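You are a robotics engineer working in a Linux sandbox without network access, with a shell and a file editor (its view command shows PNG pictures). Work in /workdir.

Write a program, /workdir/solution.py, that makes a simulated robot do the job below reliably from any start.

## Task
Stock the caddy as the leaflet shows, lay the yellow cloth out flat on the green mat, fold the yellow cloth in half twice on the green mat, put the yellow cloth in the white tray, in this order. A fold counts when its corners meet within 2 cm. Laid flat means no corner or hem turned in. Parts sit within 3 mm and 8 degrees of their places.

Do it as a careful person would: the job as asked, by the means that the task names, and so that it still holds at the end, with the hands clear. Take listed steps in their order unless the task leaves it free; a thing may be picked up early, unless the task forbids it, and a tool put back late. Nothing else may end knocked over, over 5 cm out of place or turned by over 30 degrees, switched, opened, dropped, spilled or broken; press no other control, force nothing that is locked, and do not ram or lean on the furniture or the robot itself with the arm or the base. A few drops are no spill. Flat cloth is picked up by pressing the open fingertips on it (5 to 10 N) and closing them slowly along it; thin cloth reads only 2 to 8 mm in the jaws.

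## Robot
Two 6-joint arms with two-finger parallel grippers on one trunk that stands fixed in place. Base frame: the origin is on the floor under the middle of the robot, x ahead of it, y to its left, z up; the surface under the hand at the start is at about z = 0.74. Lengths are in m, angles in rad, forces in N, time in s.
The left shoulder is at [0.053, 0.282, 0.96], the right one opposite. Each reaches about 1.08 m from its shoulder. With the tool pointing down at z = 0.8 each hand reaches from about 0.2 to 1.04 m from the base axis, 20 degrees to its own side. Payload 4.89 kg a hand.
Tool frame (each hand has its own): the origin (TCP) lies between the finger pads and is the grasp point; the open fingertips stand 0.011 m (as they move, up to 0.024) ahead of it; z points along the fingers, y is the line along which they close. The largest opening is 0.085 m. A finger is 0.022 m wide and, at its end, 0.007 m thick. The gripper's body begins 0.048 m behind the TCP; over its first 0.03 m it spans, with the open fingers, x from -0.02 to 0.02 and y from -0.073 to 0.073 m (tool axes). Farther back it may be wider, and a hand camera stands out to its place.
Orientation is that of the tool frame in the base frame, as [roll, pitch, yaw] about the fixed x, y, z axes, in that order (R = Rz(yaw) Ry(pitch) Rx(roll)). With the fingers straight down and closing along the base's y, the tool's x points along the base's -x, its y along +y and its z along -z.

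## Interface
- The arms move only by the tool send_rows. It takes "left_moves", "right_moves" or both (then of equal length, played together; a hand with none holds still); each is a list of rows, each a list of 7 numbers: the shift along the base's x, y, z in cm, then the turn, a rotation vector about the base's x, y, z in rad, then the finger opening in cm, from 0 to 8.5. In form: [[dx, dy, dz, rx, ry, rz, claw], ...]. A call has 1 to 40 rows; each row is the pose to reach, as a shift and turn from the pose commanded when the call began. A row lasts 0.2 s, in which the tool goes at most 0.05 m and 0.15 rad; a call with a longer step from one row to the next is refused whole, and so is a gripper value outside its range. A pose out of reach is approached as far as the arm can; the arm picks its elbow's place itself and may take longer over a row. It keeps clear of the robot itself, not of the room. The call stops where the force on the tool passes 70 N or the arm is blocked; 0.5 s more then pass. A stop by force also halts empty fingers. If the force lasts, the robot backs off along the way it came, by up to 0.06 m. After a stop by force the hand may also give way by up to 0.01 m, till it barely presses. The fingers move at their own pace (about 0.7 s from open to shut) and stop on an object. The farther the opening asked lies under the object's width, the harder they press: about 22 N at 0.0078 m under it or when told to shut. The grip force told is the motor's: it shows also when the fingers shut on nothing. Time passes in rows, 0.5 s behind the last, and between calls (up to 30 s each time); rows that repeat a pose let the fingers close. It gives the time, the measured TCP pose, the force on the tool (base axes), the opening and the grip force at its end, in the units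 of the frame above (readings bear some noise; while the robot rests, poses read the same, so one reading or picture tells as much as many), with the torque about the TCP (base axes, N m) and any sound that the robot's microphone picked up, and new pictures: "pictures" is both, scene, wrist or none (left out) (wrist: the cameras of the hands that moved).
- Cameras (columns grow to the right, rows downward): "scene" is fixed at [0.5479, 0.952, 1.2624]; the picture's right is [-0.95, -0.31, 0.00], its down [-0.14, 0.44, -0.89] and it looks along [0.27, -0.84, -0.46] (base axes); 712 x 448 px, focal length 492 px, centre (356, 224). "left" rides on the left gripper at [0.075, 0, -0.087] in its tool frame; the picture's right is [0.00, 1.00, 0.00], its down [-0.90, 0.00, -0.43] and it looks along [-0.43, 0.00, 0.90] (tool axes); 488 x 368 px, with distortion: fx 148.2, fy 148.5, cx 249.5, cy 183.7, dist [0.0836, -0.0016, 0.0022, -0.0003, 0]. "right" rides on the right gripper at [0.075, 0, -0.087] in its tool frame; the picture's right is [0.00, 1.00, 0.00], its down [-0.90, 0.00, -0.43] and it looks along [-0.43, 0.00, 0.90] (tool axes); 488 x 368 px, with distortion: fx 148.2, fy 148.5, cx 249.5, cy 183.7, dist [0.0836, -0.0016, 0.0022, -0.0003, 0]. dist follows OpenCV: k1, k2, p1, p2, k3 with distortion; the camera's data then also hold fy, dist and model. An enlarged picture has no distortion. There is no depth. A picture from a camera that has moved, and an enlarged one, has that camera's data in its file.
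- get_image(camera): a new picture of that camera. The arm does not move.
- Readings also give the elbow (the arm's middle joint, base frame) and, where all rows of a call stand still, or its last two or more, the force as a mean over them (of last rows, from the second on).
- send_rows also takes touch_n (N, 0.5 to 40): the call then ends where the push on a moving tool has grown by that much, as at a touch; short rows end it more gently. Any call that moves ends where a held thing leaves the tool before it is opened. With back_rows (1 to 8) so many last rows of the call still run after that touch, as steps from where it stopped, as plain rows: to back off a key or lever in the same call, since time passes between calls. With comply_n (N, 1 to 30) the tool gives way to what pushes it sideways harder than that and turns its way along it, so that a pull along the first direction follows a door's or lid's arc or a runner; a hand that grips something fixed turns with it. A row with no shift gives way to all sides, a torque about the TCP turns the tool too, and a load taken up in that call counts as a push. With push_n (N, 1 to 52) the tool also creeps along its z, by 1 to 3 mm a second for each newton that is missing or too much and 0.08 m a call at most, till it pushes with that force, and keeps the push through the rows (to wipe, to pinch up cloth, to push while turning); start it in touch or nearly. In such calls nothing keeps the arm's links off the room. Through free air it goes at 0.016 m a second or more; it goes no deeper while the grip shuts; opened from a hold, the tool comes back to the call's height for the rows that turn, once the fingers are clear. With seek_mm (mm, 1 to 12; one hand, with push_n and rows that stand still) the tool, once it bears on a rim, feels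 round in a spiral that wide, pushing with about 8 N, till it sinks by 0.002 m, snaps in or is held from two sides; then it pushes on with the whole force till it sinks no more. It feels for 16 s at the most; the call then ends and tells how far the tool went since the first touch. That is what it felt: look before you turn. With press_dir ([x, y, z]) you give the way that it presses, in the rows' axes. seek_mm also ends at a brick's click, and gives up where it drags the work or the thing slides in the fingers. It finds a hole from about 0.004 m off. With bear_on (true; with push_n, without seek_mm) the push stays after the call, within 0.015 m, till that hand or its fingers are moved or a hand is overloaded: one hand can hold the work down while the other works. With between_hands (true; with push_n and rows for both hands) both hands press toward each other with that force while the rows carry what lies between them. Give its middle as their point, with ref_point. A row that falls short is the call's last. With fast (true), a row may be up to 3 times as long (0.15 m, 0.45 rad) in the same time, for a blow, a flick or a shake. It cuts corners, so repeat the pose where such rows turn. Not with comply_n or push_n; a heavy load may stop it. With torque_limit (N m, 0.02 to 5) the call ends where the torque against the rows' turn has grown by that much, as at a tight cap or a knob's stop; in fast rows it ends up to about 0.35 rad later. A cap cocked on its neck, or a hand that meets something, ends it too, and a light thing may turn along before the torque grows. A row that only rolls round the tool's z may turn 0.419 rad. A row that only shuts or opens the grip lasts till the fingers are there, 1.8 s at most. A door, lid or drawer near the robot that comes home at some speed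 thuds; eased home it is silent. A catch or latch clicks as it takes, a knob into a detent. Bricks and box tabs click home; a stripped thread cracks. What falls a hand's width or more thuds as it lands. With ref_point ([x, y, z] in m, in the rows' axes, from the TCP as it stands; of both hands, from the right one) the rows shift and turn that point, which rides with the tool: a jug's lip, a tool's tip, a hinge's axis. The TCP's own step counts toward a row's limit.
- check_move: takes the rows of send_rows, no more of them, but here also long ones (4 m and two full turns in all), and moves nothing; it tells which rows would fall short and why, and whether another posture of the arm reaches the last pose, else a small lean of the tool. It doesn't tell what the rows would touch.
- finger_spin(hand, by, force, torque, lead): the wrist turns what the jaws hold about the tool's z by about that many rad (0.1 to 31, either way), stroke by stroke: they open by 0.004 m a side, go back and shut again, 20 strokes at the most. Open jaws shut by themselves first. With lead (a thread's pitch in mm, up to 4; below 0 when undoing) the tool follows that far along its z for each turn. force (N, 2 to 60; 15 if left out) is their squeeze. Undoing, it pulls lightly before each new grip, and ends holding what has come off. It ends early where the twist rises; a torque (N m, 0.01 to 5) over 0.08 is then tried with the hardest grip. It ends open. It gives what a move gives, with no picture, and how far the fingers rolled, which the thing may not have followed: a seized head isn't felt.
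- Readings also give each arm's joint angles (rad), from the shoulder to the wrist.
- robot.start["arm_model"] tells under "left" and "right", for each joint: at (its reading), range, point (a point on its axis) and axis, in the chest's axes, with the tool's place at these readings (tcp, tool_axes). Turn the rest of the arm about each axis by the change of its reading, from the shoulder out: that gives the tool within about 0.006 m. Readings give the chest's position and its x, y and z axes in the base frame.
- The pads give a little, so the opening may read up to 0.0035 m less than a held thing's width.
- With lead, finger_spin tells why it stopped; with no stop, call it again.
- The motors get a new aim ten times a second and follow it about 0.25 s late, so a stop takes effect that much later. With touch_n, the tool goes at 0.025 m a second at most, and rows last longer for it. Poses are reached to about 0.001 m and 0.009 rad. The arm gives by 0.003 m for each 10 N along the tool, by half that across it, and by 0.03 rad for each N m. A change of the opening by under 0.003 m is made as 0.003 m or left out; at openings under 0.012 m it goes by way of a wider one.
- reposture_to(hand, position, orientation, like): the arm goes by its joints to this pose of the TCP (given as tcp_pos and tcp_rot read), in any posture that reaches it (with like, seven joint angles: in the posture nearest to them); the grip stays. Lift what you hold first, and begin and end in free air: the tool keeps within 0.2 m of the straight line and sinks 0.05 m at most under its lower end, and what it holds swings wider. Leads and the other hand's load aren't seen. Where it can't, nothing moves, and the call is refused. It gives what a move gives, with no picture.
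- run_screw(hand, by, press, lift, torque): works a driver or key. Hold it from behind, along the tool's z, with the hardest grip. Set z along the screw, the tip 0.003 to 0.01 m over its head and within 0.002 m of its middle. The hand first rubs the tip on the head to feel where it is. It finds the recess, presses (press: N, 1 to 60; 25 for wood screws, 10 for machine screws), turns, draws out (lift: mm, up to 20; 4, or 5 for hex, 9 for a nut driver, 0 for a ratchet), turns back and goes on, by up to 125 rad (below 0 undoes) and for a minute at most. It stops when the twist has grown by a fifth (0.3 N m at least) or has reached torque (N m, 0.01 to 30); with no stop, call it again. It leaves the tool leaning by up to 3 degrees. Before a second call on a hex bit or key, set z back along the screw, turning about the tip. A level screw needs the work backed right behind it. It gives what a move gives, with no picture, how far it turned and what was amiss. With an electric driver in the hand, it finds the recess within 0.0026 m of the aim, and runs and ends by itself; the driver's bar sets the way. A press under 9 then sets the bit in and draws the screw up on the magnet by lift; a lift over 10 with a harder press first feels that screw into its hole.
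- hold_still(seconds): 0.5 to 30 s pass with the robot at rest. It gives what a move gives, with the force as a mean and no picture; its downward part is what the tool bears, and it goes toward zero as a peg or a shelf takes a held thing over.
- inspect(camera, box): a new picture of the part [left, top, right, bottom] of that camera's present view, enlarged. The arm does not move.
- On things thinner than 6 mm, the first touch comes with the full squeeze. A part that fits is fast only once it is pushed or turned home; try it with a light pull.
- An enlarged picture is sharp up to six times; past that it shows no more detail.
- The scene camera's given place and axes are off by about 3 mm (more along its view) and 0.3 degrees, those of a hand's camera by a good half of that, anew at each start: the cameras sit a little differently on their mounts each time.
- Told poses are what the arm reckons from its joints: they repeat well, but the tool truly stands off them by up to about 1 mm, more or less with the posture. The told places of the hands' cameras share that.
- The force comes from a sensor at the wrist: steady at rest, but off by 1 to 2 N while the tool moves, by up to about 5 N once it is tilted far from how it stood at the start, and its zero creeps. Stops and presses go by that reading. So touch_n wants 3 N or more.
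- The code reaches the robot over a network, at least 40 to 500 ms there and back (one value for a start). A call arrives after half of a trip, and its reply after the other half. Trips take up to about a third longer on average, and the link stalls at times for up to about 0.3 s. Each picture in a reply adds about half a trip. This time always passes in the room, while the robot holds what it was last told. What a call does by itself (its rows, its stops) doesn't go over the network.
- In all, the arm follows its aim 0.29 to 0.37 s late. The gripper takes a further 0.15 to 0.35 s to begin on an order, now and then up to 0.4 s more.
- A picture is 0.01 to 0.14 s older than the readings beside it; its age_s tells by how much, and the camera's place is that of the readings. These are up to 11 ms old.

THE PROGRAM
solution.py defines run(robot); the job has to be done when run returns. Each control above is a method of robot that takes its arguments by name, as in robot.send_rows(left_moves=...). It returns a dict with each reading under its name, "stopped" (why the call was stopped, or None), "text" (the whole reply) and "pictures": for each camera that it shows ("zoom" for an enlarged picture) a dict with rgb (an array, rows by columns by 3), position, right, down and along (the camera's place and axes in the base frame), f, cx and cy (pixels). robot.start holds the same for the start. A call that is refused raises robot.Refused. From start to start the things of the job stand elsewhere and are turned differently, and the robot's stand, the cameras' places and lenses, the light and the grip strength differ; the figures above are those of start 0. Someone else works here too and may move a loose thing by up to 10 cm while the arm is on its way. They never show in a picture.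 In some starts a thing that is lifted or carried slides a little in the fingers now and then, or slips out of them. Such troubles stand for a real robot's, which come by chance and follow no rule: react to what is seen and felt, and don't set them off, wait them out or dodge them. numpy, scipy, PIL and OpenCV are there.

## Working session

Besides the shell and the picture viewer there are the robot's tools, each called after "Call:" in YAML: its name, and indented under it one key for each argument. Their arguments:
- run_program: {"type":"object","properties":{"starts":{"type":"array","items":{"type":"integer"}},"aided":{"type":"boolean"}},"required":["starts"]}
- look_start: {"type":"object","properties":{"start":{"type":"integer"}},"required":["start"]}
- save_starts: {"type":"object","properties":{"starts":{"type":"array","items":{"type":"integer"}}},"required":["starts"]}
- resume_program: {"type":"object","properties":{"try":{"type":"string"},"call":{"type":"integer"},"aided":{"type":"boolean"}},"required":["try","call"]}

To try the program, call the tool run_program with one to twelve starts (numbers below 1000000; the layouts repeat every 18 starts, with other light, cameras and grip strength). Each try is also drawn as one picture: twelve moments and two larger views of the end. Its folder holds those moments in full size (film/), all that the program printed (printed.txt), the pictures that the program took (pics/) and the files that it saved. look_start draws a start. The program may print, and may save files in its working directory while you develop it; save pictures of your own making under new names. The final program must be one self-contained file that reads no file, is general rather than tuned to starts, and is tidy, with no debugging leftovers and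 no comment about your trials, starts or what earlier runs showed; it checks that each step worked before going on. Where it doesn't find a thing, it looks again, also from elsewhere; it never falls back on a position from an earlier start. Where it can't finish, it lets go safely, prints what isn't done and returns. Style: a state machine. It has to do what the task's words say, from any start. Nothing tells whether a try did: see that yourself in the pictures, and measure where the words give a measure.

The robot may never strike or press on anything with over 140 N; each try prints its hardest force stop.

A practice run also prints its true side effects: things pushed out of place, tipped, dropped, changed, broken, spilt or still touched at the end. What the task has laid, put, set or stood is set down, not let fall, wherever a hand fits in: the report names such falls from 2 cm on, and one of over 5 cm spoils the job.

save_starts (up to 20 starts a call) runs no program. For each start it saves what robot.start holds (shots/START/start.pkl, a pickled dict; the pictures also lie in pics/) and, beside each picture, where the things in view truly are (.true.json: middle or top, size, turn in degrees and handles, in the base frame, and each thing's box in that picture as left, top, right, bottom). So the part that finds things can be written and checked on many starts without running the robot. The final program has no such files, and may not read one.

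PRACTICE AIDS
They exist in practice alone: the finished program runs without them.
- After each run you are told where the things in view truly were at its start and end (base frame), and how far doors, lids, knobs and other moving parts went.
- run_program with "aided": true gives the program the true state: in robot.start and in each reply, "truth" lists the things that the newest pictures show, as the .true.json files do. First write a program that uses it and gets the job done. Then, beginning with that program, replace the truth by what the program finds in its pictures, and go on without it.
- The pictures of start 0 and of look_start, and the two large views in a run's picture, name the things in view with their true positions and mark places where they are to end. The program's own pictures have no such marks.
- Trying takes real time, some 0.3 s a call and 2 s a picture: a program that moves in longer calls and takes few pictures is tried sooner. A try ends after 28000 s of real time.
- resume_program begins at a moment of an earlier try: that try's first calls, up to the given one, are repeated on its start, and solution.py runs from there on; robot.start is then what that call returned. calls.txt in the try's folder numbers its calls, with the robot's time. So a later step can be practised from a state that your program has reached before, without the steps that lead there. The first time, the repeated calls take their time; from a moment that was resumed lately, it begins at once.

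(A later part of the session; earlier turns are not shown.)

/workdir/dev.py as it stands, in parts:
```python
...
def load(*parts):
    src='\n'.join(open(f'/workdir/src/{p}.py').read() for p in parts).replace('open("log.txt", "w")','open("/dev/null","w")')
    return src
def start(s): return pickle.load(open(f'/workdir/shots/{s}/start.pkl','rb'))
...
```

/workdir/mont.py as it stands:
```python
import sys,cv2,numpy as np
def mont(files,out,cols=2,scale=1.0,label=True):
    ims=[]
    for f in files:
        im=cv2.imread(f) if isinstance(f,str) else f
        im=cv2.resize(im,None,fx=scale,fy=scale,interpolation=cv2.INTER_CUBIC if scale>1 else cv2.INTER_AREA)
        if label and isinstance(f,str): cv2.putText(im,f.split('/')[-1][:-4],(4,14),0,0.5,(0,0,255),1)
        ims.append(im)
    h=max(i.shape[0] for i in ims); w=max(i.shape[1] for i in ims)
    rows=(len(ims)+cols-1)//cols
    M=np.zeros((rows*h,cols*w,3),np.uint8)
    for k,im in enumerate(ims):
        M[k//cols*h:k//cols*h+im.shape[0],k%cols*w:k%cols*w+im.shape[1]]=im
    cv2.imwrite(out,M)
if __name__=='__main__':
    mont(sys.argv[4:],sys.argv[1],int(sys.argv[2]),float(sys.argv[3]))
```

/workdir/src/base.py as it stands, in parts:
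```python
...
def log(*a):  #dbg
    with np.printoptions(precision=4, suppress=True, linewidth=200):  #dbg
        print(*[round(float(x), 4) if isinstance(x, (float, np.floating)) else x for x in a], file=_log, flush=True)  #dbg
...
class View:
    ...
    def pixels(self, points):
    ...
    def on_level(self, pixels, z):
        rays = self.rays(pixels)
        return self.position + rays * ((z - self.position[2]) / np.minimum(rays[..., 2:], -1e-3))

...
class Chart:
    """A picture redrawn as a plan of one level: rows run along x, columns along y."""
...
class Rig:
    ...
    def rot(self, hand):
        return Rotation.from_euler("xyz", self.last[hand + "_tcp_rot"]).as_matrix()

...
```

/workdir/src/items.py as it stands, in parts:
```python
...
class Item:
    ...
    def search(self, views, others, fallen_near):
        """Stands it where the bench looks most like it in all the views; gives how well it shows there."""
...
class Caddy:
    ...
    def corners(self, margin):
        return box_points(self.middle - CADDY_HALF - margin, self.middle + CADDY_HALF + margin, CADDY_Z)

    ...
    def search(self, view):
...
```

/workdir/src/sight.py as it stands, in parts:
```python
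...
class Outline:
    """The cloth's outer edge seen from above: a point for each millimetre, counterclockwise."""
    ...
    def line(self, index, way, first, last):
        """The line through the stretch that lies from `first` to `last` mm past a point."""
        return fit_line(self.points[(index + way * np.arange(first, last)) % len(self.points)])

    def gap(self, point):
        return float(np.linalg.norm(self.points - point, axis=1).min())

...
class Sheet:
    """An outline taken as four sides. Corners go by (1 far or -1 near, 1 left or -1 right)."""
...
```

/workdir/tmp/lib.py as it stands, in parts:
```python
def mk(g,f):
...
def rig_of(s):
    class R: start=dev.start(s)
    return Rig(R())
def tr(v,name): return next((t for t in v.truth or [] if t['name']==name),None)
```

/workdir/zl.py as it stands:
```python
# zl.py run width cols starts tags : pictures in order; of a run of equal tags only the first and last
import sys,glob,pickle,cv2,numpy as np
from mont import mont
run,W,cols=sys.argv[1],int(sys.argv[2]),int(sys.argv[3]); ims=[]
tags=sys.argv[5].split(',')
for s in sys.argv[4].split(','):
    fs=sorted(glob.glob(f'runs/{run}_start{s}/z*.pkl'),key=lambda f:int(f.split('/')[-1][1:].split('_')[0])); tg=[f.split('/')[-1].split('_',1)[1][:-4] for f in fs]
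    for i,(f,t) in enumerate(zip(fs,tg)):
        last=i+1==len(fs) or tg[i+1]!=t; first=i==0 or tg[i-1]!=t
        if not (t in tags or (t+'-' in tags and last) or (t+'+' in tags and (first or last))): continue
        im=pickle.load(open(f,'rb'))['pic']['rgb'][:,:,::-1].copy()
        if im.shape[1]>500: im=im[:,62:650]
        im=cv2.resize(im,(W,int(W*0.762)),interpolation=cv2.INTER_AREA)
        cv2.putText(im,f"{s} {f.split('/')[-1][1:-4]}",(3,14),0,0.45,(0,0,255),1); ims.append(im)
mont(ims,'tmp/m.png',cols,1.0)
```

View /workdir/tmp/m.png

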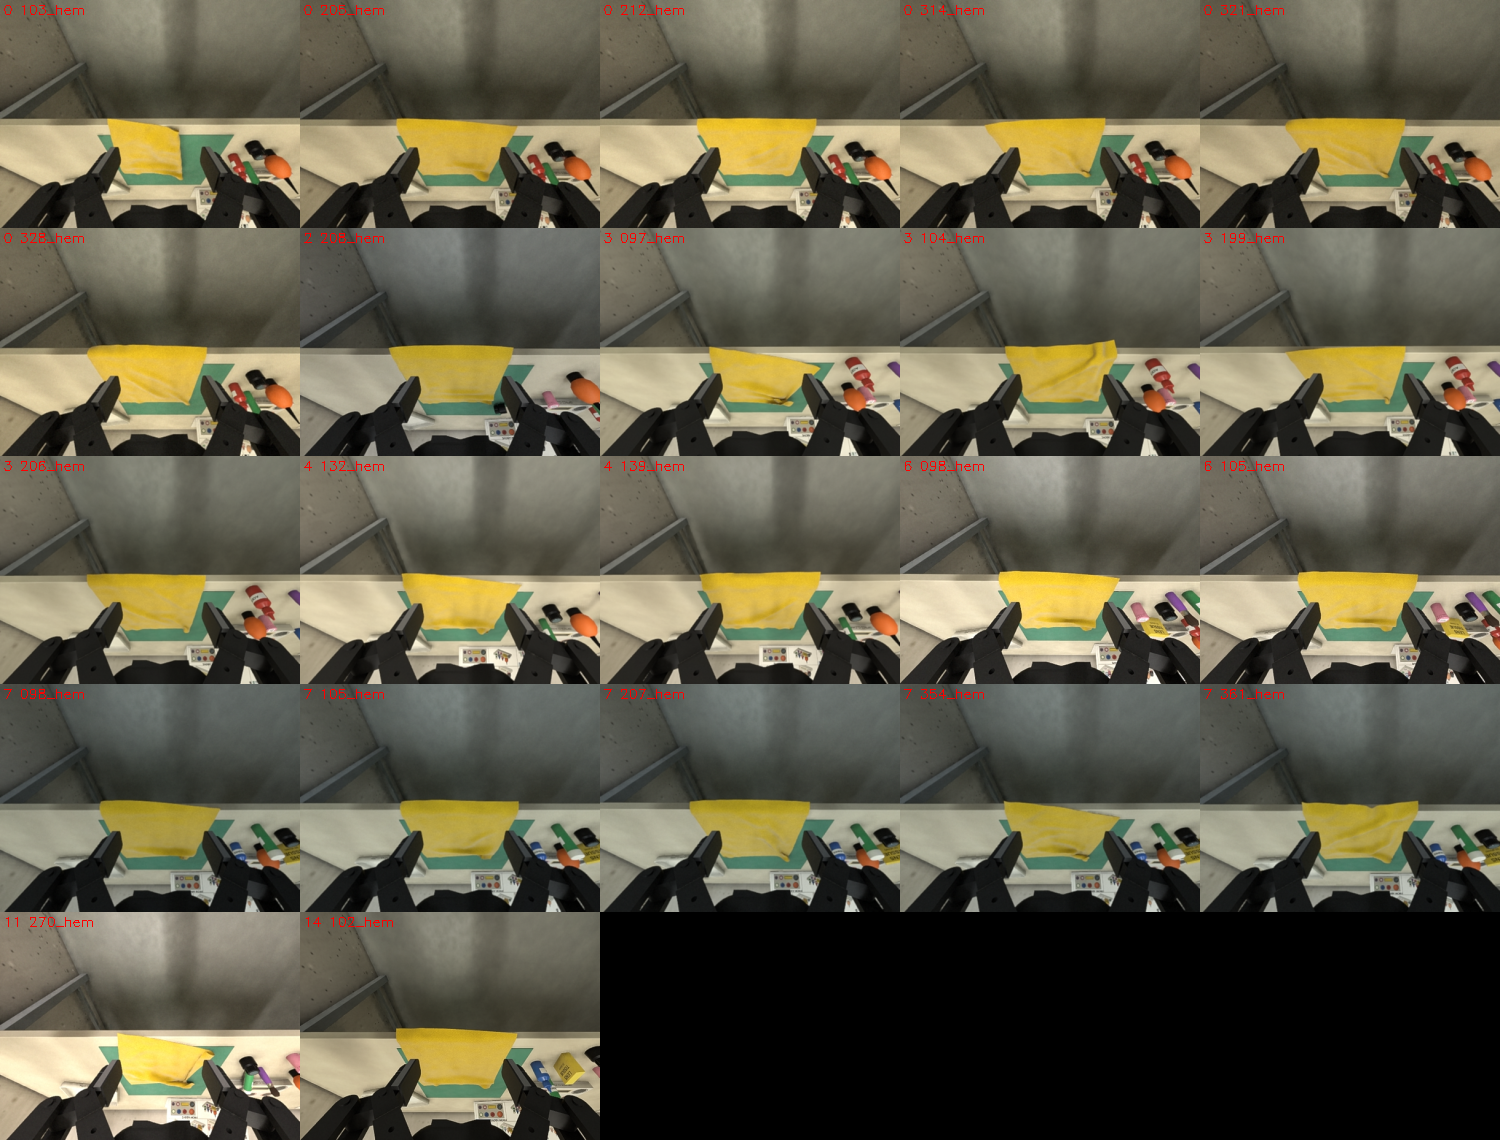

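```bash
cd /workdir && python3 zl.py 037 375 4 0,2,3,4,6,7,11,14 hangCD
```

```text
(no output)
```

View /workdir/tmp/m.png

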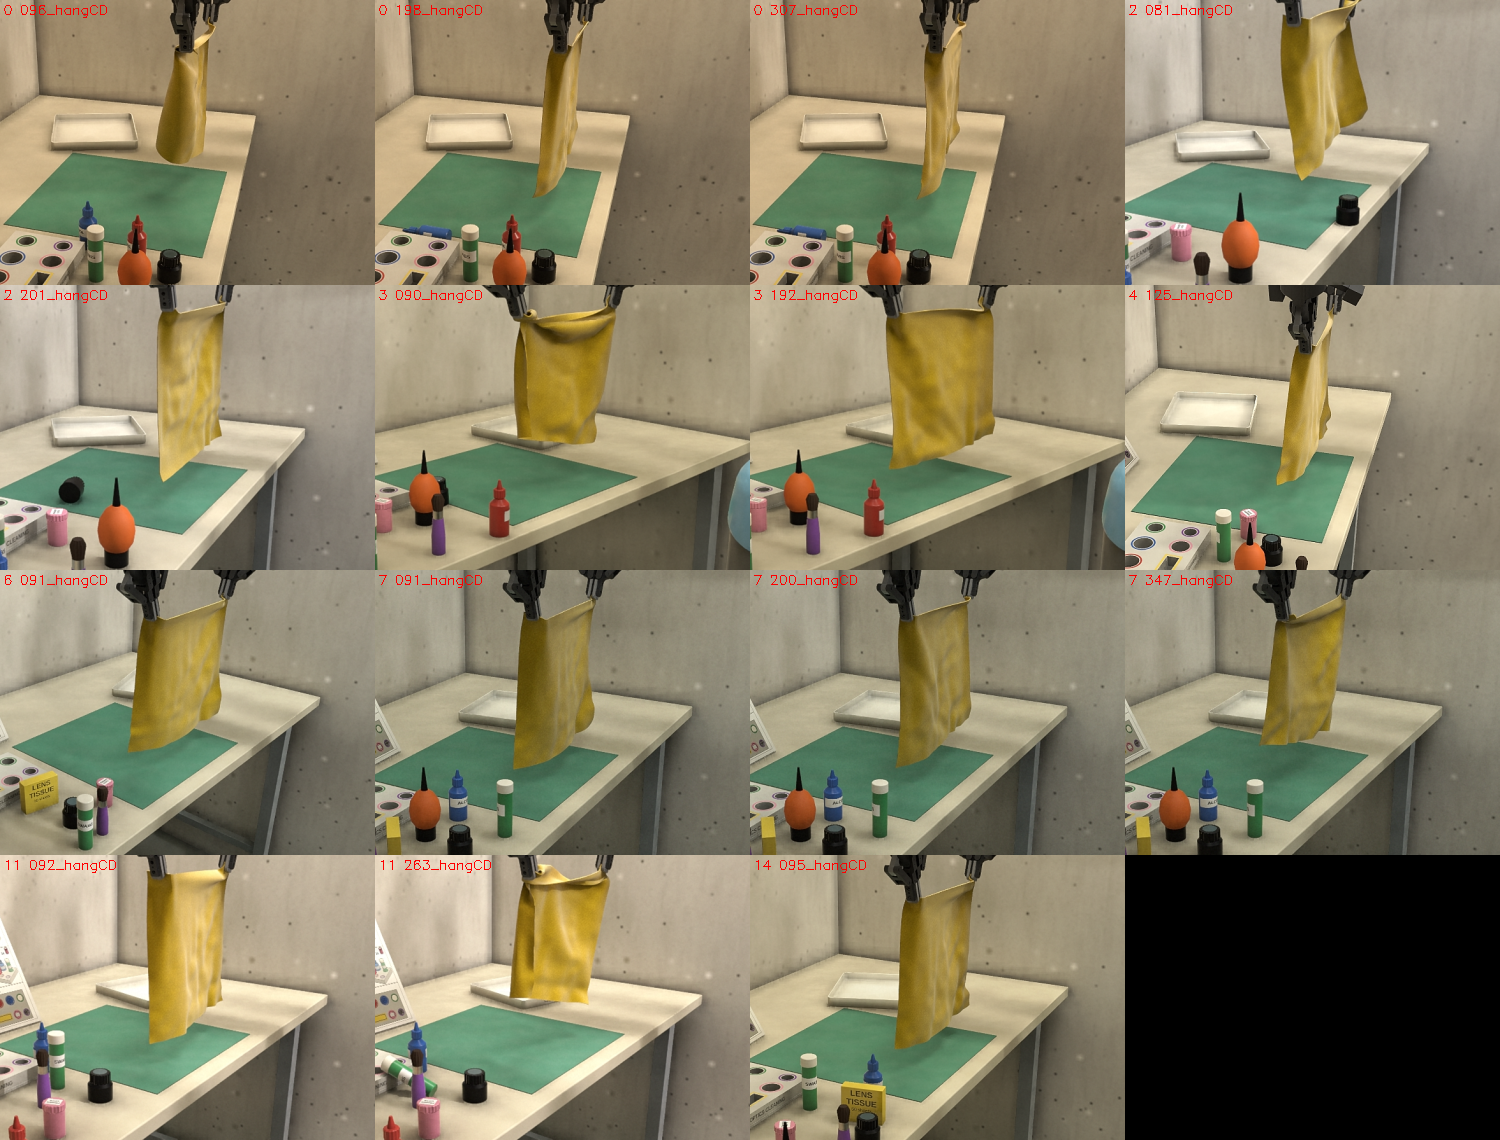

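```bash
cd /workdir && python3 zl.py 037 488 3 2,4,7,6,14 flat; grep -h "RES flat" runs/037_start{2,4,7,6,14}/log.txt; python3 - <<'E'
import json
d=json.load(open('shots/4/'+[f for f in __import__('os').listdir('shots/4') if f.endswith('true.json')][0])) if False else None
E
ls shots/4 shots/4/pics | head -20
```

```text
RES flat [283, 286, 296, 296, 402, 416] [[0.671, 0.128, 0.743], [0.954, 0.115, 0.781], [0.967, -0.165, 0.743], [0.671, -0.168, 0.748]] 0.99 0.781
RES flat [283, 288, 295, 296, 398, 423] [[0.97, -0.221, 0.743], [0.958, 0.062, 0.753], [0.671, 0.078, 0.744], [0.674, -0.217, 0.745]] 0.99 0.753
RES flat [283, 285, 294, 298, 400, 420] [[0.721, -0.169, 0.743], [0.719, 0.125, 0.743], [1.017, 0.129, 0.743], [1.006, -0.154, 0.749]] 1.0 0.749
RES flat [293, 296, 297, 297, 418, 419] [[1.019, -0.172, 0.743], [1.021, 0.121, 0.743], [0.724, 0.125, 0.744], [0.722, -0.171, 0.743]] 0.99 0.747
RES flat [295, 296, 296, 298, 418, 420] [[0.972, -0.224, 0.743], [0.975, 0.071, 0.743], [0.677, 0.075, 0.743], [0.676, -0.221, 0.743]] 1.0 0.749
shots/4:
pics
start.pkl

shots/4/pics:
000_left.json
000_left.png
000_left.true.json
000_right.json
000_right.png
000_right.true.json
000_scene.json
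000_scene.png
000_scene.true.json
```

View /workdir/tmp/m.png

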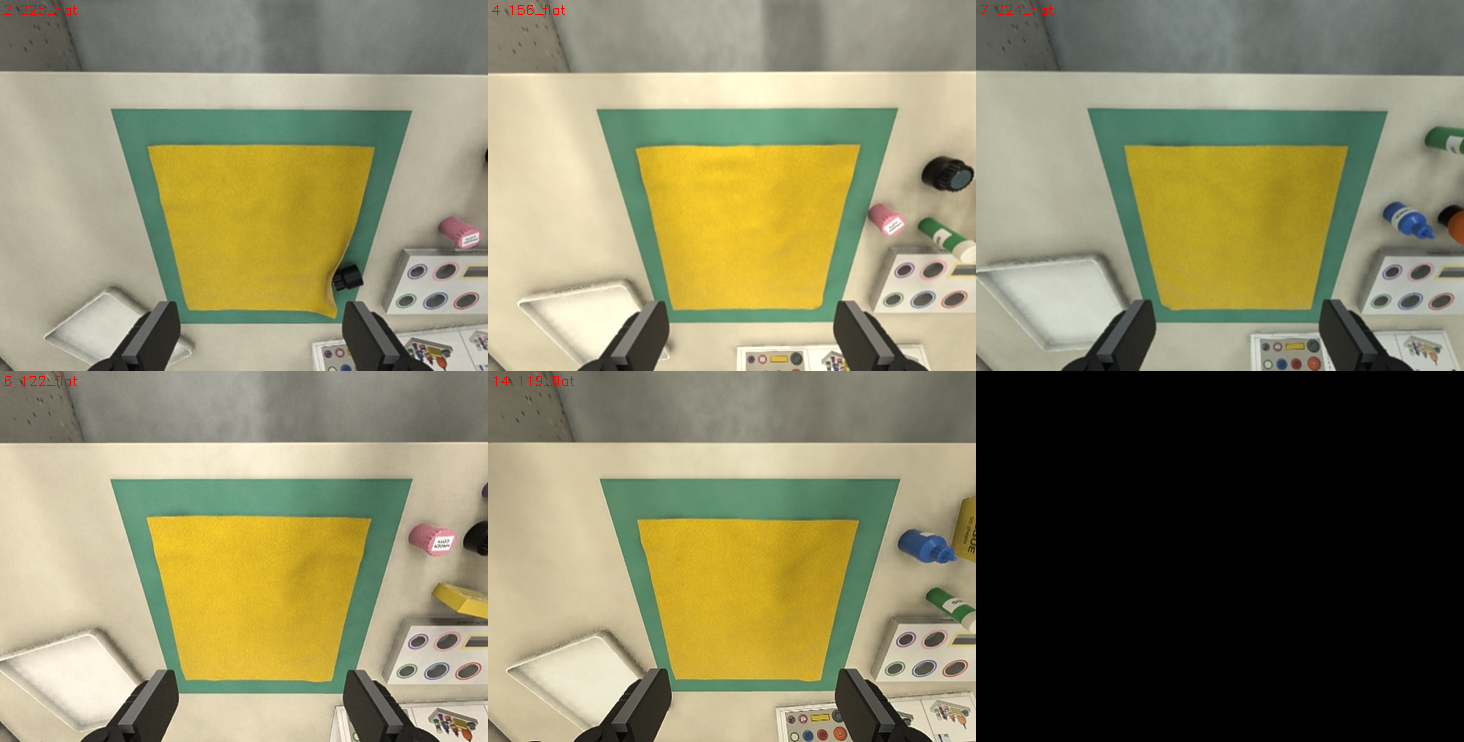

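```bash
cd /workdir && python3 zl.py 037 300 5 4,7 grip,trailleft-,trailright-,hangCP
```

```text
(no output)
```

View /workdir/tmp/m.png

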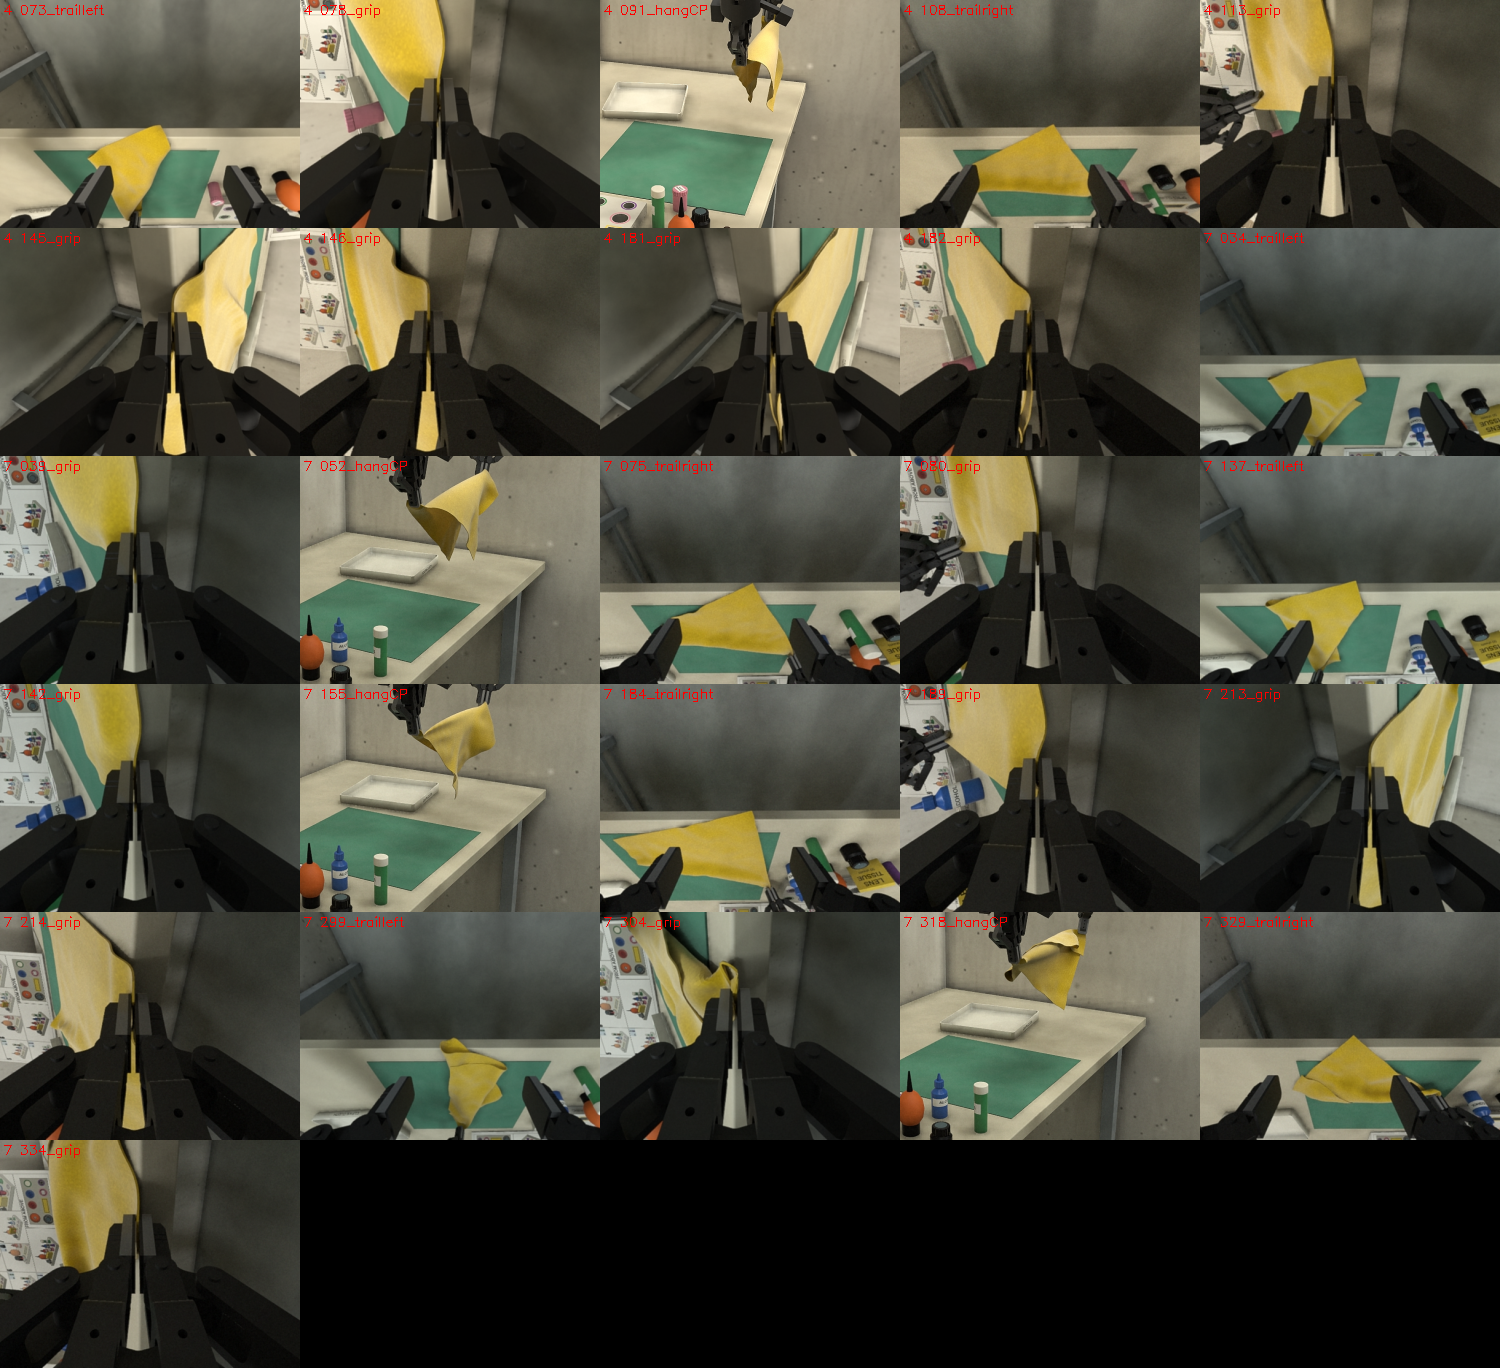

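```bash
cd /workdir && cat > tmp/g1.py <<'E'
import glob,pickle,numpy as np,re,sys
from scipy.spatial.transform import Rotation as R
np.set_printoptions(precision=1,suppress=True,linewidth=200)
for s in (0,2,3,4,6,7,11,14):
    d=f'runs/037_start{s}'
    E=float(re.search(r'BENCH \[.*?\] ([\d.]+)',open(d+'/log.txt').read())[1])
    fs=sorted(glob.glob(d+'/z*.pkl'),key=lambda f:int(f.split('/')[-1][1:].split('_')[0]))
    prev=None; held={}
    for f in fs:
        z=pickle.load(open(f,'rb')); tag=f.split('_')[-1][:-4]
        c=next((t for t in z['truth'] or [] if t['name']=='yellow cloth'),None)
        if c is None: continue
        P=np.array(c['own_corners'])
        def rel(h,k):
            L=z['last']; rot=R.from_euler('xyz',L[h+'_tcp_rot']).as_matrix(); tip=np.array(L[h+'_tcp_pos'])+0.0235*rot[:,2]
            return (P[k]-tip)@rot*1000
        if tag=='grip':
            h=z['camera']; k=min(range(4),key=lambda k:np.linalg.norm(rel(h,k)))
            print(s,f.split('/')[-1][:4],h[0],'k',k,'before oh,dz',(np.array([E-prev[k][0],prev[k][2]-0.741])*1000),'in jaws',rel(h,k),'w',z['last'][h+'_grip_width'],last)
        elif tag in('hangCD','hangAB'):
            print('     ',tag,[ (h[0],k,rel(h,k).round().tolist()) for h in('left','right') for k in [min(range(4),key=lambda k:np.linalg.norm(rel(h,k)))]])
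        elif tag in('flat',) or (tag=='hem' and last!='hem'):
            print('     ',tag,'z',(P[:,2]-0.743)*1000,'sides',np.linalg.norm(P-np.roll(P,-1,0),axis=1)*1000)
        if tag!='grip': prev=P; last=tag
E
python3 - < tmp/g1.py
```

```text
0 z039 l k 1 before oh,dz [24.  5.] in jaws [  3.4   0.4 -16.9] w 0.002 trailleft
0 z082 r k 2 before oh,dz [19. -5.] in jaws [-10.7   0.9 -12.3] w 0.002 trailright
      hangCD [('l', 1, [4.0, -0.0, -17.0]), ('r', 2, [-10.0, 1.0, -10.0])]
      hem z [12.  6.  0. -6.] sides [279.4 231.2 294.  126.4]
0 z143 l k 1 before oh,dz [25. -6.] in jaws [ -9.3   0.5 -20.2] w 0.002 trailleft
0 z186 r k 0 before oh,dz [20. -4.] in jaws [-15.2   0.8 -13.4] w 0.002 trailright
      hangCD [('l', 1, [-8.0, -0.0, -20.0]), ('r', 0, [-13.0, 0.0, -13.0])]
      hem z [  3.  19.  -2. -15.] sides [269.6 286.1 297.5 289.6]
0 z252 l k 2 before oh,dz [20. -7.] in jaws [-14.1  -0.  -14.2] w 0.002 trailleft
0 z295 r k 3 before oh,dz [22. -9.] in jaws [-14.   -0.1 -16.7] w 0.002 trailright
      hangCD [('l', 2, [-13.0, 1.0, -14.0]), ('r', 3, [-15.0, 0.0, -16.0])]
      hem z [ -3. -13.   8.   1.] sides [295.4 284.2 278.7 291.8]
2 z036 l k 1 before oh,dz [22.5  3. ] in jaws [-20.2  -0.1 -16.2] w 0.0016 trailleft
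2 z070 r k 0 before oh,dz [ 17.5 -17. ] in jaws [-25.2  23.6  -6.7] w 0.0019 trailright
      hangCD [('l', 1, [-19.0, 1.0, -16.0]), ('r', 0, [-16.0, 38.0, -40.0])]
2 z146 l k 1 before oh,dz [16.5 -8. ] in jaws [ -2.6   0.1 -11.6] w 0.0019 trailleft
2 z190 r k 2 before oh,dz [19.5 -4. ] in jaws [-11.7   0.2 -13.5] w 0.0019 trailright
      hangCD [('l', 1, [-3.0, 0.0, -12.0]), ('r', 2, [-11.0, -1.0, -13.0])]
      hem z [-8. 12.  0. -6.] sides [277.8 276.9 295.5 297. ]
2 z214 l k 0 before oh,dz [20.5 -6. ] in jaws [ 19.7   0.4 -15. ] w 0.0016 hem
2 z215 r k 3 before oh,dz [19.5 -4. ] in jaws [ 16.6   0.1 -14.4] w 0.0016 hem
      hangAB [('l', 0, [20.0, 1.0, -16.0]), ('r', 3, [17.0, -0.0, -14.0])]
      flat z [ 0. 38.  0.  5.] sides [285.8 282.9 296.1 296. ]
3 z039 l k 1 before oh,dz [22.  2.] in jaws [ -1.8   1.1 -15.7] w 0.0016 trailleft
3 z076 r k 2 before oh,dz [27. -4.] in jaws [ -9.5   0.5 -20.6] w 0.0016 trailright
      hangCD [('l', 1, [-3.0, 0.0, -14.0]), ('r', 2, [-9.0, -0.0, -21.0])]
      hem z [ 7. 18.  0. -9.] sides [201.5 272.5 295.  295.7]
3 z141 l k 0 before oh,dz [25.  2.] in jaws [-10.    1.3 -18.2] w 0.0016 trailleft
3 z181 r k 3 before oh,dz [25. -3.] in jaws [-16.4   0.  -17.8] w 0.0016 trailright
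      hangCD [('l', 0, [-10.0, -0.0, -17.0]), ('r', 3, [-16.0, 0.0, -17.0])]
      hem z [ 10. -10.  -2.   2.] sides [290.7 297.3 293.9 258.4]
3 z212 l k 1 before oh,dz [13. -9.] in jaws [23.  -1.3  2.3] w 0.0 hem
3 z213 r k 2 before oh,dz [ 15. -12.] in jaws [ 27.4   3.4 -10.4] w 0.0016 hem
4 z078 l k 1 before oh,dz [ 11. -22.] in jaws [-4.9  0.6 -5. ] w 0.0019 trailleft
4 z113 r k 0 before oh,dz [27. -2.] in jaws [ -7.3   0.6 -20.2] w 0.0016 trailright
      hangCD [('l', 1, [-5.0, -0.0, -4.0]), ('r', 0, [-8.0, -0.0, -19.0])]
      hem z [  0.  14.  -1. -10.] sides [258.4 270.4 297.4 294.3]
4 z145 l k 2 before oh,dz [ 20. -12.] in jaws [ 17.4  -0.2 -15.6] w 0.0016 hem
4 z146 r k 3 before oh,dz [16. -7.] in jaws [ 25.5  -0.1 -11.6] w 0.0016 hem
      hangAB [('l', 2, [16.0, -1.0, -15.0]), ('r', 3, [25.0, 0.0, -10.0])]
      flat z [ 0. 10.  1.  2.] sides [283.4 287.6 295.  296. ]
4 z181 l k 1 before oh,dz [11.  9.] in jaws [-0.4  0.2 -2. ] w 0.0024 fold1
4 z182 r k 1 before oh,dz [11.  9.] in jaws [-116.4   -7.9   14. ] w 0.0024 fold1
6 z039 l k 1 before oh,dz [22.  1.] in jaws [-15.6   0.3 -14.3] w 0.0021 trailleft
6 z080 r k 0 before oh,dz [20. -3.] in jaws [ -5.7  -0.6 -12.9] w 0.0021 trailright
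      hangCD [('l', 1, [-16.0, -0.0, -14.0]), ('r', 0, [-6.0, -0.0, -14.0])]
      hem z [  0.   6.  -4. -22.] sides [271.1 275.1 297.6 283.9]
6 z111 l k 2 before oh,dz [ 14. -10.] in jaws [ 21.5  -0.1 -11. ] w 0.0021 hem
6 z112 r k 3 before oh,dz [ 11. -19.] in jaws [ 27.7   1.7 -13.9] w 0.0021 hem
      hangAB [('l', 2, [21.0, 1.0, -11.0]), ('r', 3, [28.0, 1.0, -15.0])]
      flat z [0. 0. 1. 0.] sides [293. 297. 296. 297.]
6 z147 l k 2 before oh,dz [ 18. -16.] in jaws [ 11.8  -0.8 -16.9] w 0.0032 fold1
6 z148 r k 1 before oh,dz [ 21. -13.] in jaws [-129.3  -11.7   -2.1] w 0.0023 fold1
7 z039 l k 1 before oh,dz [18.  3.] in jaws [-16.7   0.  -10.4] w 0.0016 trailleft
7 z080 r k 0 before oh,dz [19. -2.] in jaws [ -3.7  -0.3 -12.7] w 0.0019 trailright
      hangCD [('l', 1, [-19.0, 0.0, -12.0]), ('r', 0, [-4.0, -0.0, -13.0])]
      hem z [  0.   6.  -2. -20.] sides [248.1 284.4 296.6 284.7]
7 z142 l k 2 before oh,dz [20. -9.] in jaws [-14.7   0.3 -14.8] w 0.0016 trailleft
7 z189 r k 3 before oh,dz [15. -7.] in jaws [-8.5  0.1  4.1] w 0.0016 trailright
      hangCD [('l', 2, [-13.0, 0.0, -15.0]), ('r', 3, [-9.0, 0.0, 1.0])]
      hem z [-15. -17.  11.   6.] sides [297.  285.4 257.2 277. ]
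7 z213 l k 1 before oh,dz [ 13. -15.] in jaws [ 20.5  -0.2 -15.6] w 0.0016 hem
7 z214 r k 0 before oh,dz [ 13. -13.] in jaws [ 23.4  -0.2 -12.7] w 0.0019 hem
      hangAB [('l', 1, [21.0, 0.0, -15.0]), ('r', 0, [24.0, -1.0, -13.0])]
      flat z [0. 0. 0. 6.] sides [294.  298.  283.3 285.5]
7 z304 l k 3 before oh,dz [16.  6.] in jaws [12.7 -0.1 -0.2] w 0.0026 trailleft
7 z334 r k 0 before oh,dz [26. -4.] in jaws [  0.9  -0.9 -20.1] w 0.0019 trailright
      hangCD [('l', 3, [13.0, -1.0, -1.0]), ('r', 0, [1.0, 0.0, -21.0])]
      hem z [  0. -11.  -1.   6.] sides [296.4 296.1 243.1 246.4]
11 z039 l k 1 before oh,dz [ 18. -13.] in jaws [-21.1   0.5 -12.8] w 0.0016 trailleft
11 z081 r k 0 before oh,dz [23. -3.] in jaws [ -8.8  -0.1 -16.3] w 0.0016 trailright
      hangCD [('l', 1, [-22.0, 0.0, -11.0]), ('r', 0, [-9.0, 0.0, -16.0])]
11 z211 l k 3 before oh,dz [ 19. -13.] in jaws [ -4.7  -0.4 -18.5] w 0.0016 trailleft
11 z249 r k 0 before oh,dz [25. -3.] in jaws [ -4.3   0.2 -16.5] w 0.002 trailright
      hangCD [('l', 3, [-4.0, -1.0, -18.0]), ('r', 0, [-4.0, 0.0, -17.0])]
      hem z [ 0. -1.  2.  6.] sides [296.  237.4 213.3 263.6]
14 z039 l k 1 before oh,dz [22. -6.] in jaws [ -9.4   0.4 -15.3] w 0.0016 trailleft
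14 z084 r k 0 before oh,dz [20. -6.] in jaws [ -6.9   0.9 -14.2] w 0.0016 trailright
      hangCD [('l', 1, [-10.0, -1.0, -14.0]), ('r', 0, [-6.0, -0.0, -13.0])]
      hem z [  0.   7.  -8. -20.] sides [271.1 287.2 298.3 289.8]
14 z108 l k 2 before oh,dz [10. -6.] in jaws [17.7 -0.5 -6.5] w 0.0016 hem
14 z109 r k 3 before oh,dz [ 16. -18.] in jaws [ 25.1   2.9 -11.1] w 0.0016 hem
      hangAB [('l', 2, [18.0, -0.0, -5.0]), ('r', 3, [25.0, -1.0, -10.0])]
      flat z [0. 0. 0. 0.] sides [295. 298. 296. 296.]
14 z144 l k 2 before oh,dz [ 17. -12.] in jaws [ 10.   -1.  -12.4] w 0.0024 fold1
14 z145 r k 2 before oh,dz [ 17. -12.] in jaws [-128.9   -7.9    4.9] w 0.0024 fold1
```

```bash
cd /workdir && for s in 2 3; do grep -B7 "fell short" runs/037_start$s/log.txt | grep -v "^   cloth" | cut -c1-330; done; grep -h BENCH runs/037_start*/log.txt | cut -c1-120; python3 - <<'E'
import pickle,numpy as np
s=pickle.load(open('shots/0/start.pkl','rb'))
np.set_printoptions(precision=3,suppress=True)
for h in ('left','right'):
    m=s['arm_model'][h]
    print(h,np.array(m['range']).T)
    print(np.array(m['point']).T)
E
```

```text
  #255 t=498.7 r:[0.8991, -0.017, 0.7991] F[-0.5, -0.1, 0.3] w0.0026 g22.2
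  #256 t=500.0 l:[0.4965, -0.0409, 0.8921] F[-1.6, 1.2, -1.2] w0.0848 g0.1 left hand out of reach, approached as far as the arm can: row 1 (row 1: the arm would meet the other arm; short by 0.01 m and 0.0 rad)
  #257 zoom left trailleft
overhang 0.0183 -0.0764
CORNER C([ 0.576 -0.079] a91 b1.5 f1.9) 0.3303
  #258 t=502.5 l:[0.5012, -0.0463, 0.8808] F[-1.7, 1.2, -1.7] w0.0794 g0.0 left hand out of reach, approached as far as the arm can: row 4 (row 4: the arm would meet the other arm; short by 0.007 m and 0.175 rad)
FAIL first_corner the left hand fell short
  #243 t=421.1 r:[0.8463, -0.0668, 0.7994] F[-0.1, -0.1, 0.4] w0.0024 g40.2
  #244 t=422.3 l:[0.4959, -0.0536, 0.893] F[0.3, 1.5, -0.3] w0.0853 g0.0
  #245 zoom left trailleft
overhang 0.056 -0.0899
  #246 t=423.7 r:[0.8609, -0.0659, 0.7988] F[-0.7, 0.4, 0.0] w0.0024 g39.8 right hand out of reach, approached as far as the arm can: row 1 (row 1: the arm would meet the other arm; short by 0.004 m and 0.0 rad)
  #247 t=424.7 l:[0.4959, -0.0536, 0.893] F[0.1, 1.2, -0.1] w0.0853 g0.1 left hand out of reach, approached as far as the arm can: row 1 (row 1: the arm would meet the other arm; short by 0.016 m and 0.0 rad)
FAIL first_corner the left hand fell short
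BENCH [ 0.821 -0.023] 0.596 {'name': 'green mat', 'top': [0.82, -0.02, 0.742], 'size': [0.37, 0.38], 'yaw': -90.0}
BENCH [ 0.82  -0.021] 0.595 {'name': 'green mat', 'top': [0.82, -0.02, 0.742], 'size': [0.37, 0.38], 'yaw': -90.0}
BENCH [ 0.8175 -0.0685] 0.592 {'name': 'green mat', 'top': [0.82, -0.07, 0.742], 'size': [0.37, 0.38], 'yaw': -90.0}
BENCH [ 0.8195 -0.022 ] 0.5945 {'name': 'green mat', 'top': [0.82, -0.02, 0.742], 'size': [0.37, 0.38], 'yaw': -90.0}
BENCH [ 0.8185 -0.0695] 0.594 {'name': 'green mat', 'top': [0.82, -0.07, 0.742], 'size': [0.37, 0.38], 'yaw': -90.0}
BENCH [ 0.8195 -0.067 ] 0.594 {'name': 'green mat', 'top': [0.82, -0.07, 0.742], 'size': [0.37, 0.38], 'yaw': -90.0}
BENCH [ 0.868 -0.02 ] 0.642 {'name': 'green mat', 'top': [0.87, -0.02, 0.742], 'size': [0.37, 0.38], 'yaw': -90.0}
BENCH [ 0.868 -0.021] 0.643 {'name': 'green mat', 'top': [0.87, -0.02, 0.742], 'size': [0.37, 0.38], 'yaw': -90.0}
left [[-2.967 -1.658  0.     0.035 -1.152 -2.967 -3.054]
 [ 2.967  1.955  0.     2.862  4.765  2.967  3.054]]
[[0.06  0.053 0.053 0.075 0.448 0.441 0.541]
 [0.42  0.282 0.282 0.412 0.393 0.266 0.261]
 [0.    0.    0.    0.425 0.305 0.305 0.205]]
right [[-2.967 -1.658  0.     0.035 -1.152 -2.967 -3.054]
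 [ 2.967  1.955  0.     2.862  4.765  2.967  3.054]]
[[ 0.06   0.061  0.061  0.195  0.574  0.576  0.676]
 [-0.42  -0.282 -0.282 -0.414 -0.418 -0.291 -0.292]
 [ 0.     0.     0.     0.403  0.305  0.305  0.205]]
```

```bash
cd /workdir && cat tmp/lib.py; cat > tmp/g2.py <<'E'
import sys; sys.path.insert(0,'tmp')
exec(open('tmp/lib.py').read())
E
sed -n 1,40p dev.py
```

```text
def mk(g,f):
    d=pickle.load(open(f,'rb')); h=d['camera']; e=d.get('error'); v=View(d['pic']).shifted(np.zeros(6) if e is None else e); g.last=d['last']; v.truth=d['truth']
    v.clear=np.ones(v.rgb.shape[:2],np.float32)
    for side in (1, -1):
        finger = finger_hull(g.width(h)) * (1.15, side, 1)
        outline = v.pixels(g.pos(h) + finger[finger[:, 2] > -0.06] @ g.rot(h).T)
        cv2.fillConvexPoly(v.clear, cv2.convexHull(np.int32(outline)), 0)
    v.clear = cv2.erode(v.clear, np.ones((7, 7)))
    v.shares={k:x*v.clear for k,x in g.palette[h].shares(v.rgb).items()}; v.hand=h; return v
def rig_of(s):
    class R: start=dev.start(s)
    return Rig(R())
def tr(v,name): return next((t for t in v.truth or [] if t['name']==name),None)
import pickle,glob,json,sys,numpy as np,cv2
from mont import mont
def load(*parts):
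    src='\n'.join(open(f'/workdir/src/{p}.py').read() for p in parts).replace('open("log.txt", "w")','open("/dev/null","w")')
    return src
def start(s): return pickle.load(open(f'/workdir/shots/{s}/start.pkl','rb'))
def things(s):
    out={}
    for f in sorted(glob.glob(f'/workdir/shots/{s}/pics/*.true.json')):
        d=json.load(open(f))
        for t in (d if isinstance(d,list) else d['things']): out.setdefault(t['name'],{}).update(t)
    return out
```

```bash
cd /workdir && cat > tmp/g2.py <<'E'
import dev,pickle,glob,numpy as np,cv2
from mont import mont
exec(dev.load('base','colour','sight')); exec(open('tmp/lib.py').read())
ims=[]
for s,f in ((4,'z156_flat'),(7,'z224_flat'),(6,'z122_flat'),(14,'z119_flat')):
    g=rig_of(s); v=mk(g,f'runs/037_start{s}/{f}.pkl'); P=np.array(tr(v,'yellow cloth')['own_corners'])
    ch=Chart(v,P[:,:2].min(0)-0.05,P[:,:2].max(0)+0.05,0.743); o=Outline(ch,g.palette['left']); sh=Sheet(o)
    print(s,v.position,[round(o.gap(t)*1000,1) for t in sh.corner.values()],o.corners())
    for t in sh.corner.values():
        c=Chart(v,t-0.04,t+0.04,0.743,0.00025); im=c.rgb[:,:,::-1].copy()
        px=lambda p:tuple(np.int32((np.array(p)[:2]-c.low)[::-1]/c.cell))
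        for p in o.points: cv2.circle(im,px(p),1,(255,0,0),-1)
        cv2.circle(im,px(t),3,(0,0,255),-1)
        for p in P: cv2.circle(im,px(p),3,(0,0,0),-1)
        ims.append(im[:320,:320])
mont(ims,'tmp/m.png',4,1.0)
E
python3 - < tmp/g2.py
```

```text
4 [ 0.6287 -0.0663  1.0881] [3.3, 3.8, 0.6, 3.2] [C([ 0.674 -0.215] a95 b1.5 f2.3), C([ 0.969 -0.218] a91 b2.9 f2.3), C([0.969 0.076] a92 b6.3 f6.8), C([0.67  0.081] a90 b2.1 f2.2)]
7 [ 0.6766 -0.0225  1.0877] [10.6, 2.8, 1.5, 2.8] [C([ 0.72 -0.17] a93 b1.8 f1.9), C([ 1.004 -0.17 ] a121 b2.2 f6.9), C([1.014 0.126] a95 b1.5 f2.3), C([0.718 0.124] a90 b1.7 f1.1)]
6 [ 0.6778 -0.0203  1.0882] [4.5, 1.1, 2.3, 3.1] [C([ 0.721 -0.171] a92 b1.8 f1.8), C([ 1.016 -0.172] a97 b2.0 f3.0), C([1.018 0.122] a99 b2.5 f3.6), C([0.723 0.125] a90 b1.6 f2.0)]
14 [ 0.6255 -0.0684  1.0875] [4.4, 0.5, 0.3, 2.2] [C([ 0.674 -0.219] a98 b0.9 f2.4), C([ 0.969 -0.223] a96 b1.8 f2.8), C([0.975 0.074] a96 b3.3 f3.8), C([0.674 0.076] a88 b2.1 f1.9)]
```

View /workdir/tmp/m.png

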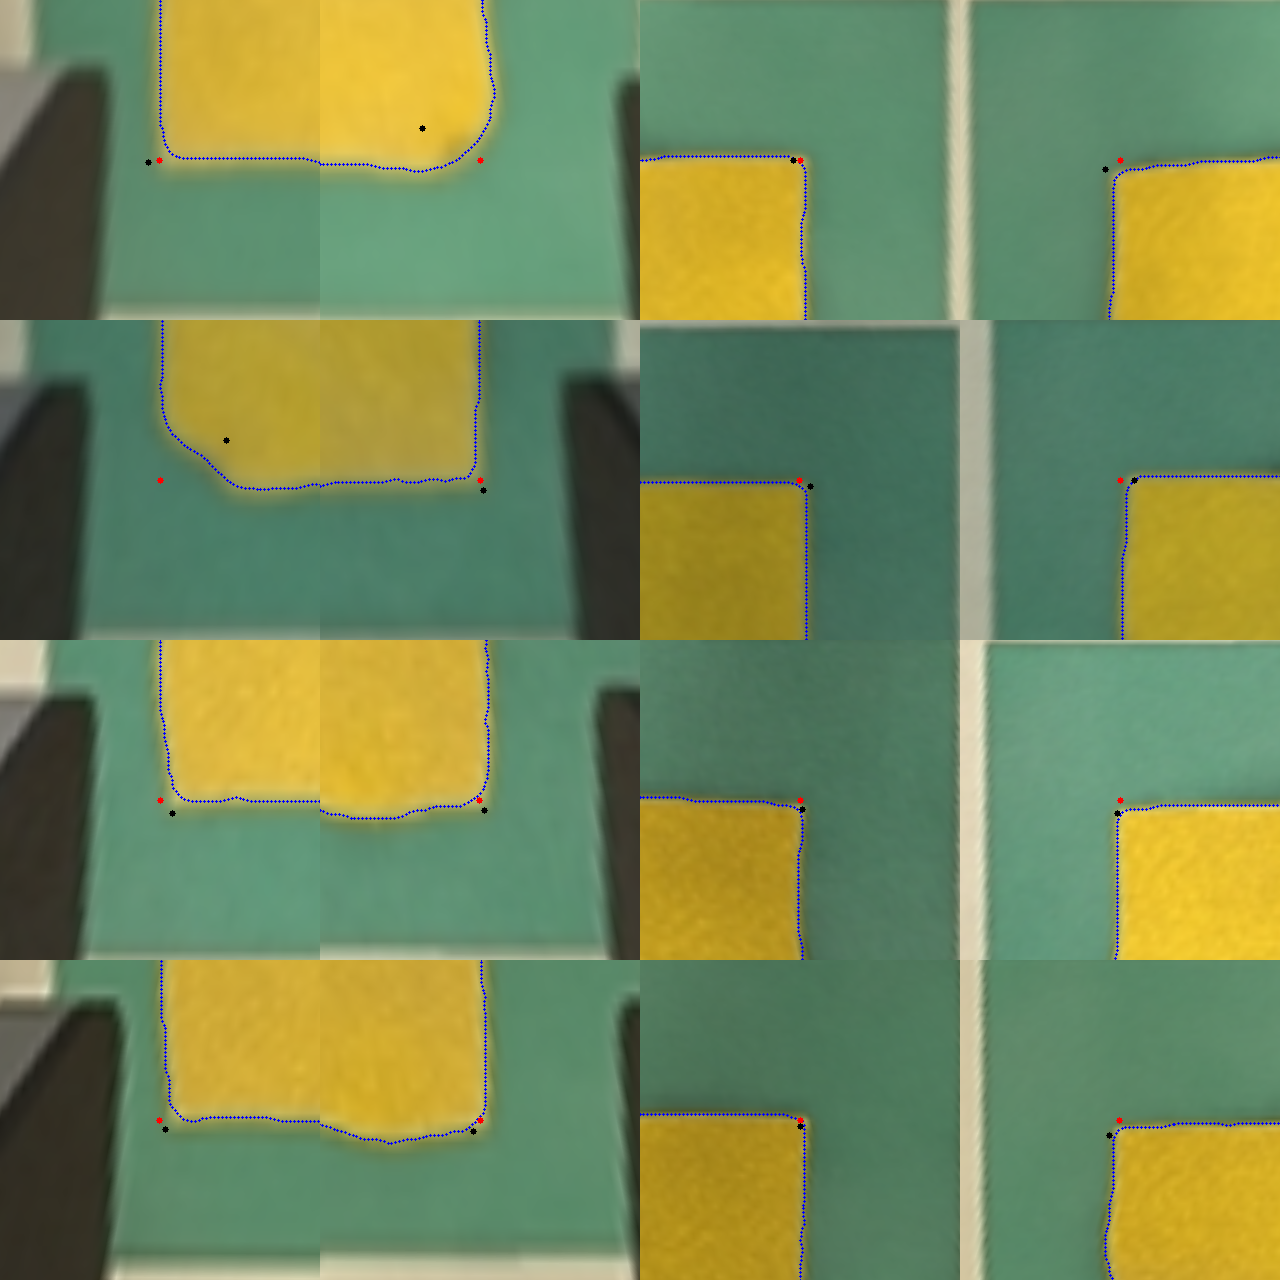

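```bash
cd /workdir && cat > tmp/g3.py <<'E'
import dev,pickle,glob,numpy as np,cv2,re
from mont import mont
exec(dev.load('base','colour','sight')); exec(open('tmp/lib.py').read())
ims=[]
for s in (0,2,3,4,6,7,11,14):
    g=rig_of(s); d=f'runs/037_start{s}'
    E=float(re.search(r'BENCH \[.*?\] ([\d.]+)',open(d+'/log.txt').read())[1])
    fs=sorted(glob.glob(d+'/z*.pkl'),key=lambda f:int(f.split('/')[-1][1:].split('_')[0]))
    for f,n in zip(fs,fs[1:]):
        if 'trail' in f and 'grip' in n:
            v=mk(g,f); P=np.array(tr(v,'yellow cloth')['own_corners']); k=P[:,0].argmin(); t=P[k]
            c=Chart(v,(E-0.045,t[1]-0.04),(E+0.025,t[1]+0.04),0.742,0.00035); im=c.rgb[:,:,::-1].copy()
            q=v.on_level(v.pixels(t),0.742)
            px=lambda p:tuple(np.int32((np.array(p)[:2]-c.low)[::-1]/c.cell))
            cv2.circle(im,px(q),3,(0,0,255),-1); cv2.line(im,px((E,t[1]-0.04)),px((E,t[1]-0.03)),(255,0,0),1)
            cv2.putText(im,f"{s} {f.split('/')[-1][1:4]} k{k} h{(E-t[0])*1000:.0f} d{(t[2]-.741)*1000:.0f}",(3,14),0,0.5,(0,0,255),1)
            ims.append(im[:198,:226])
mont(ims,'tmp/m.png',7,1.0)
E
python3 - < tmp/g3.py
```

```text
(no output)
```

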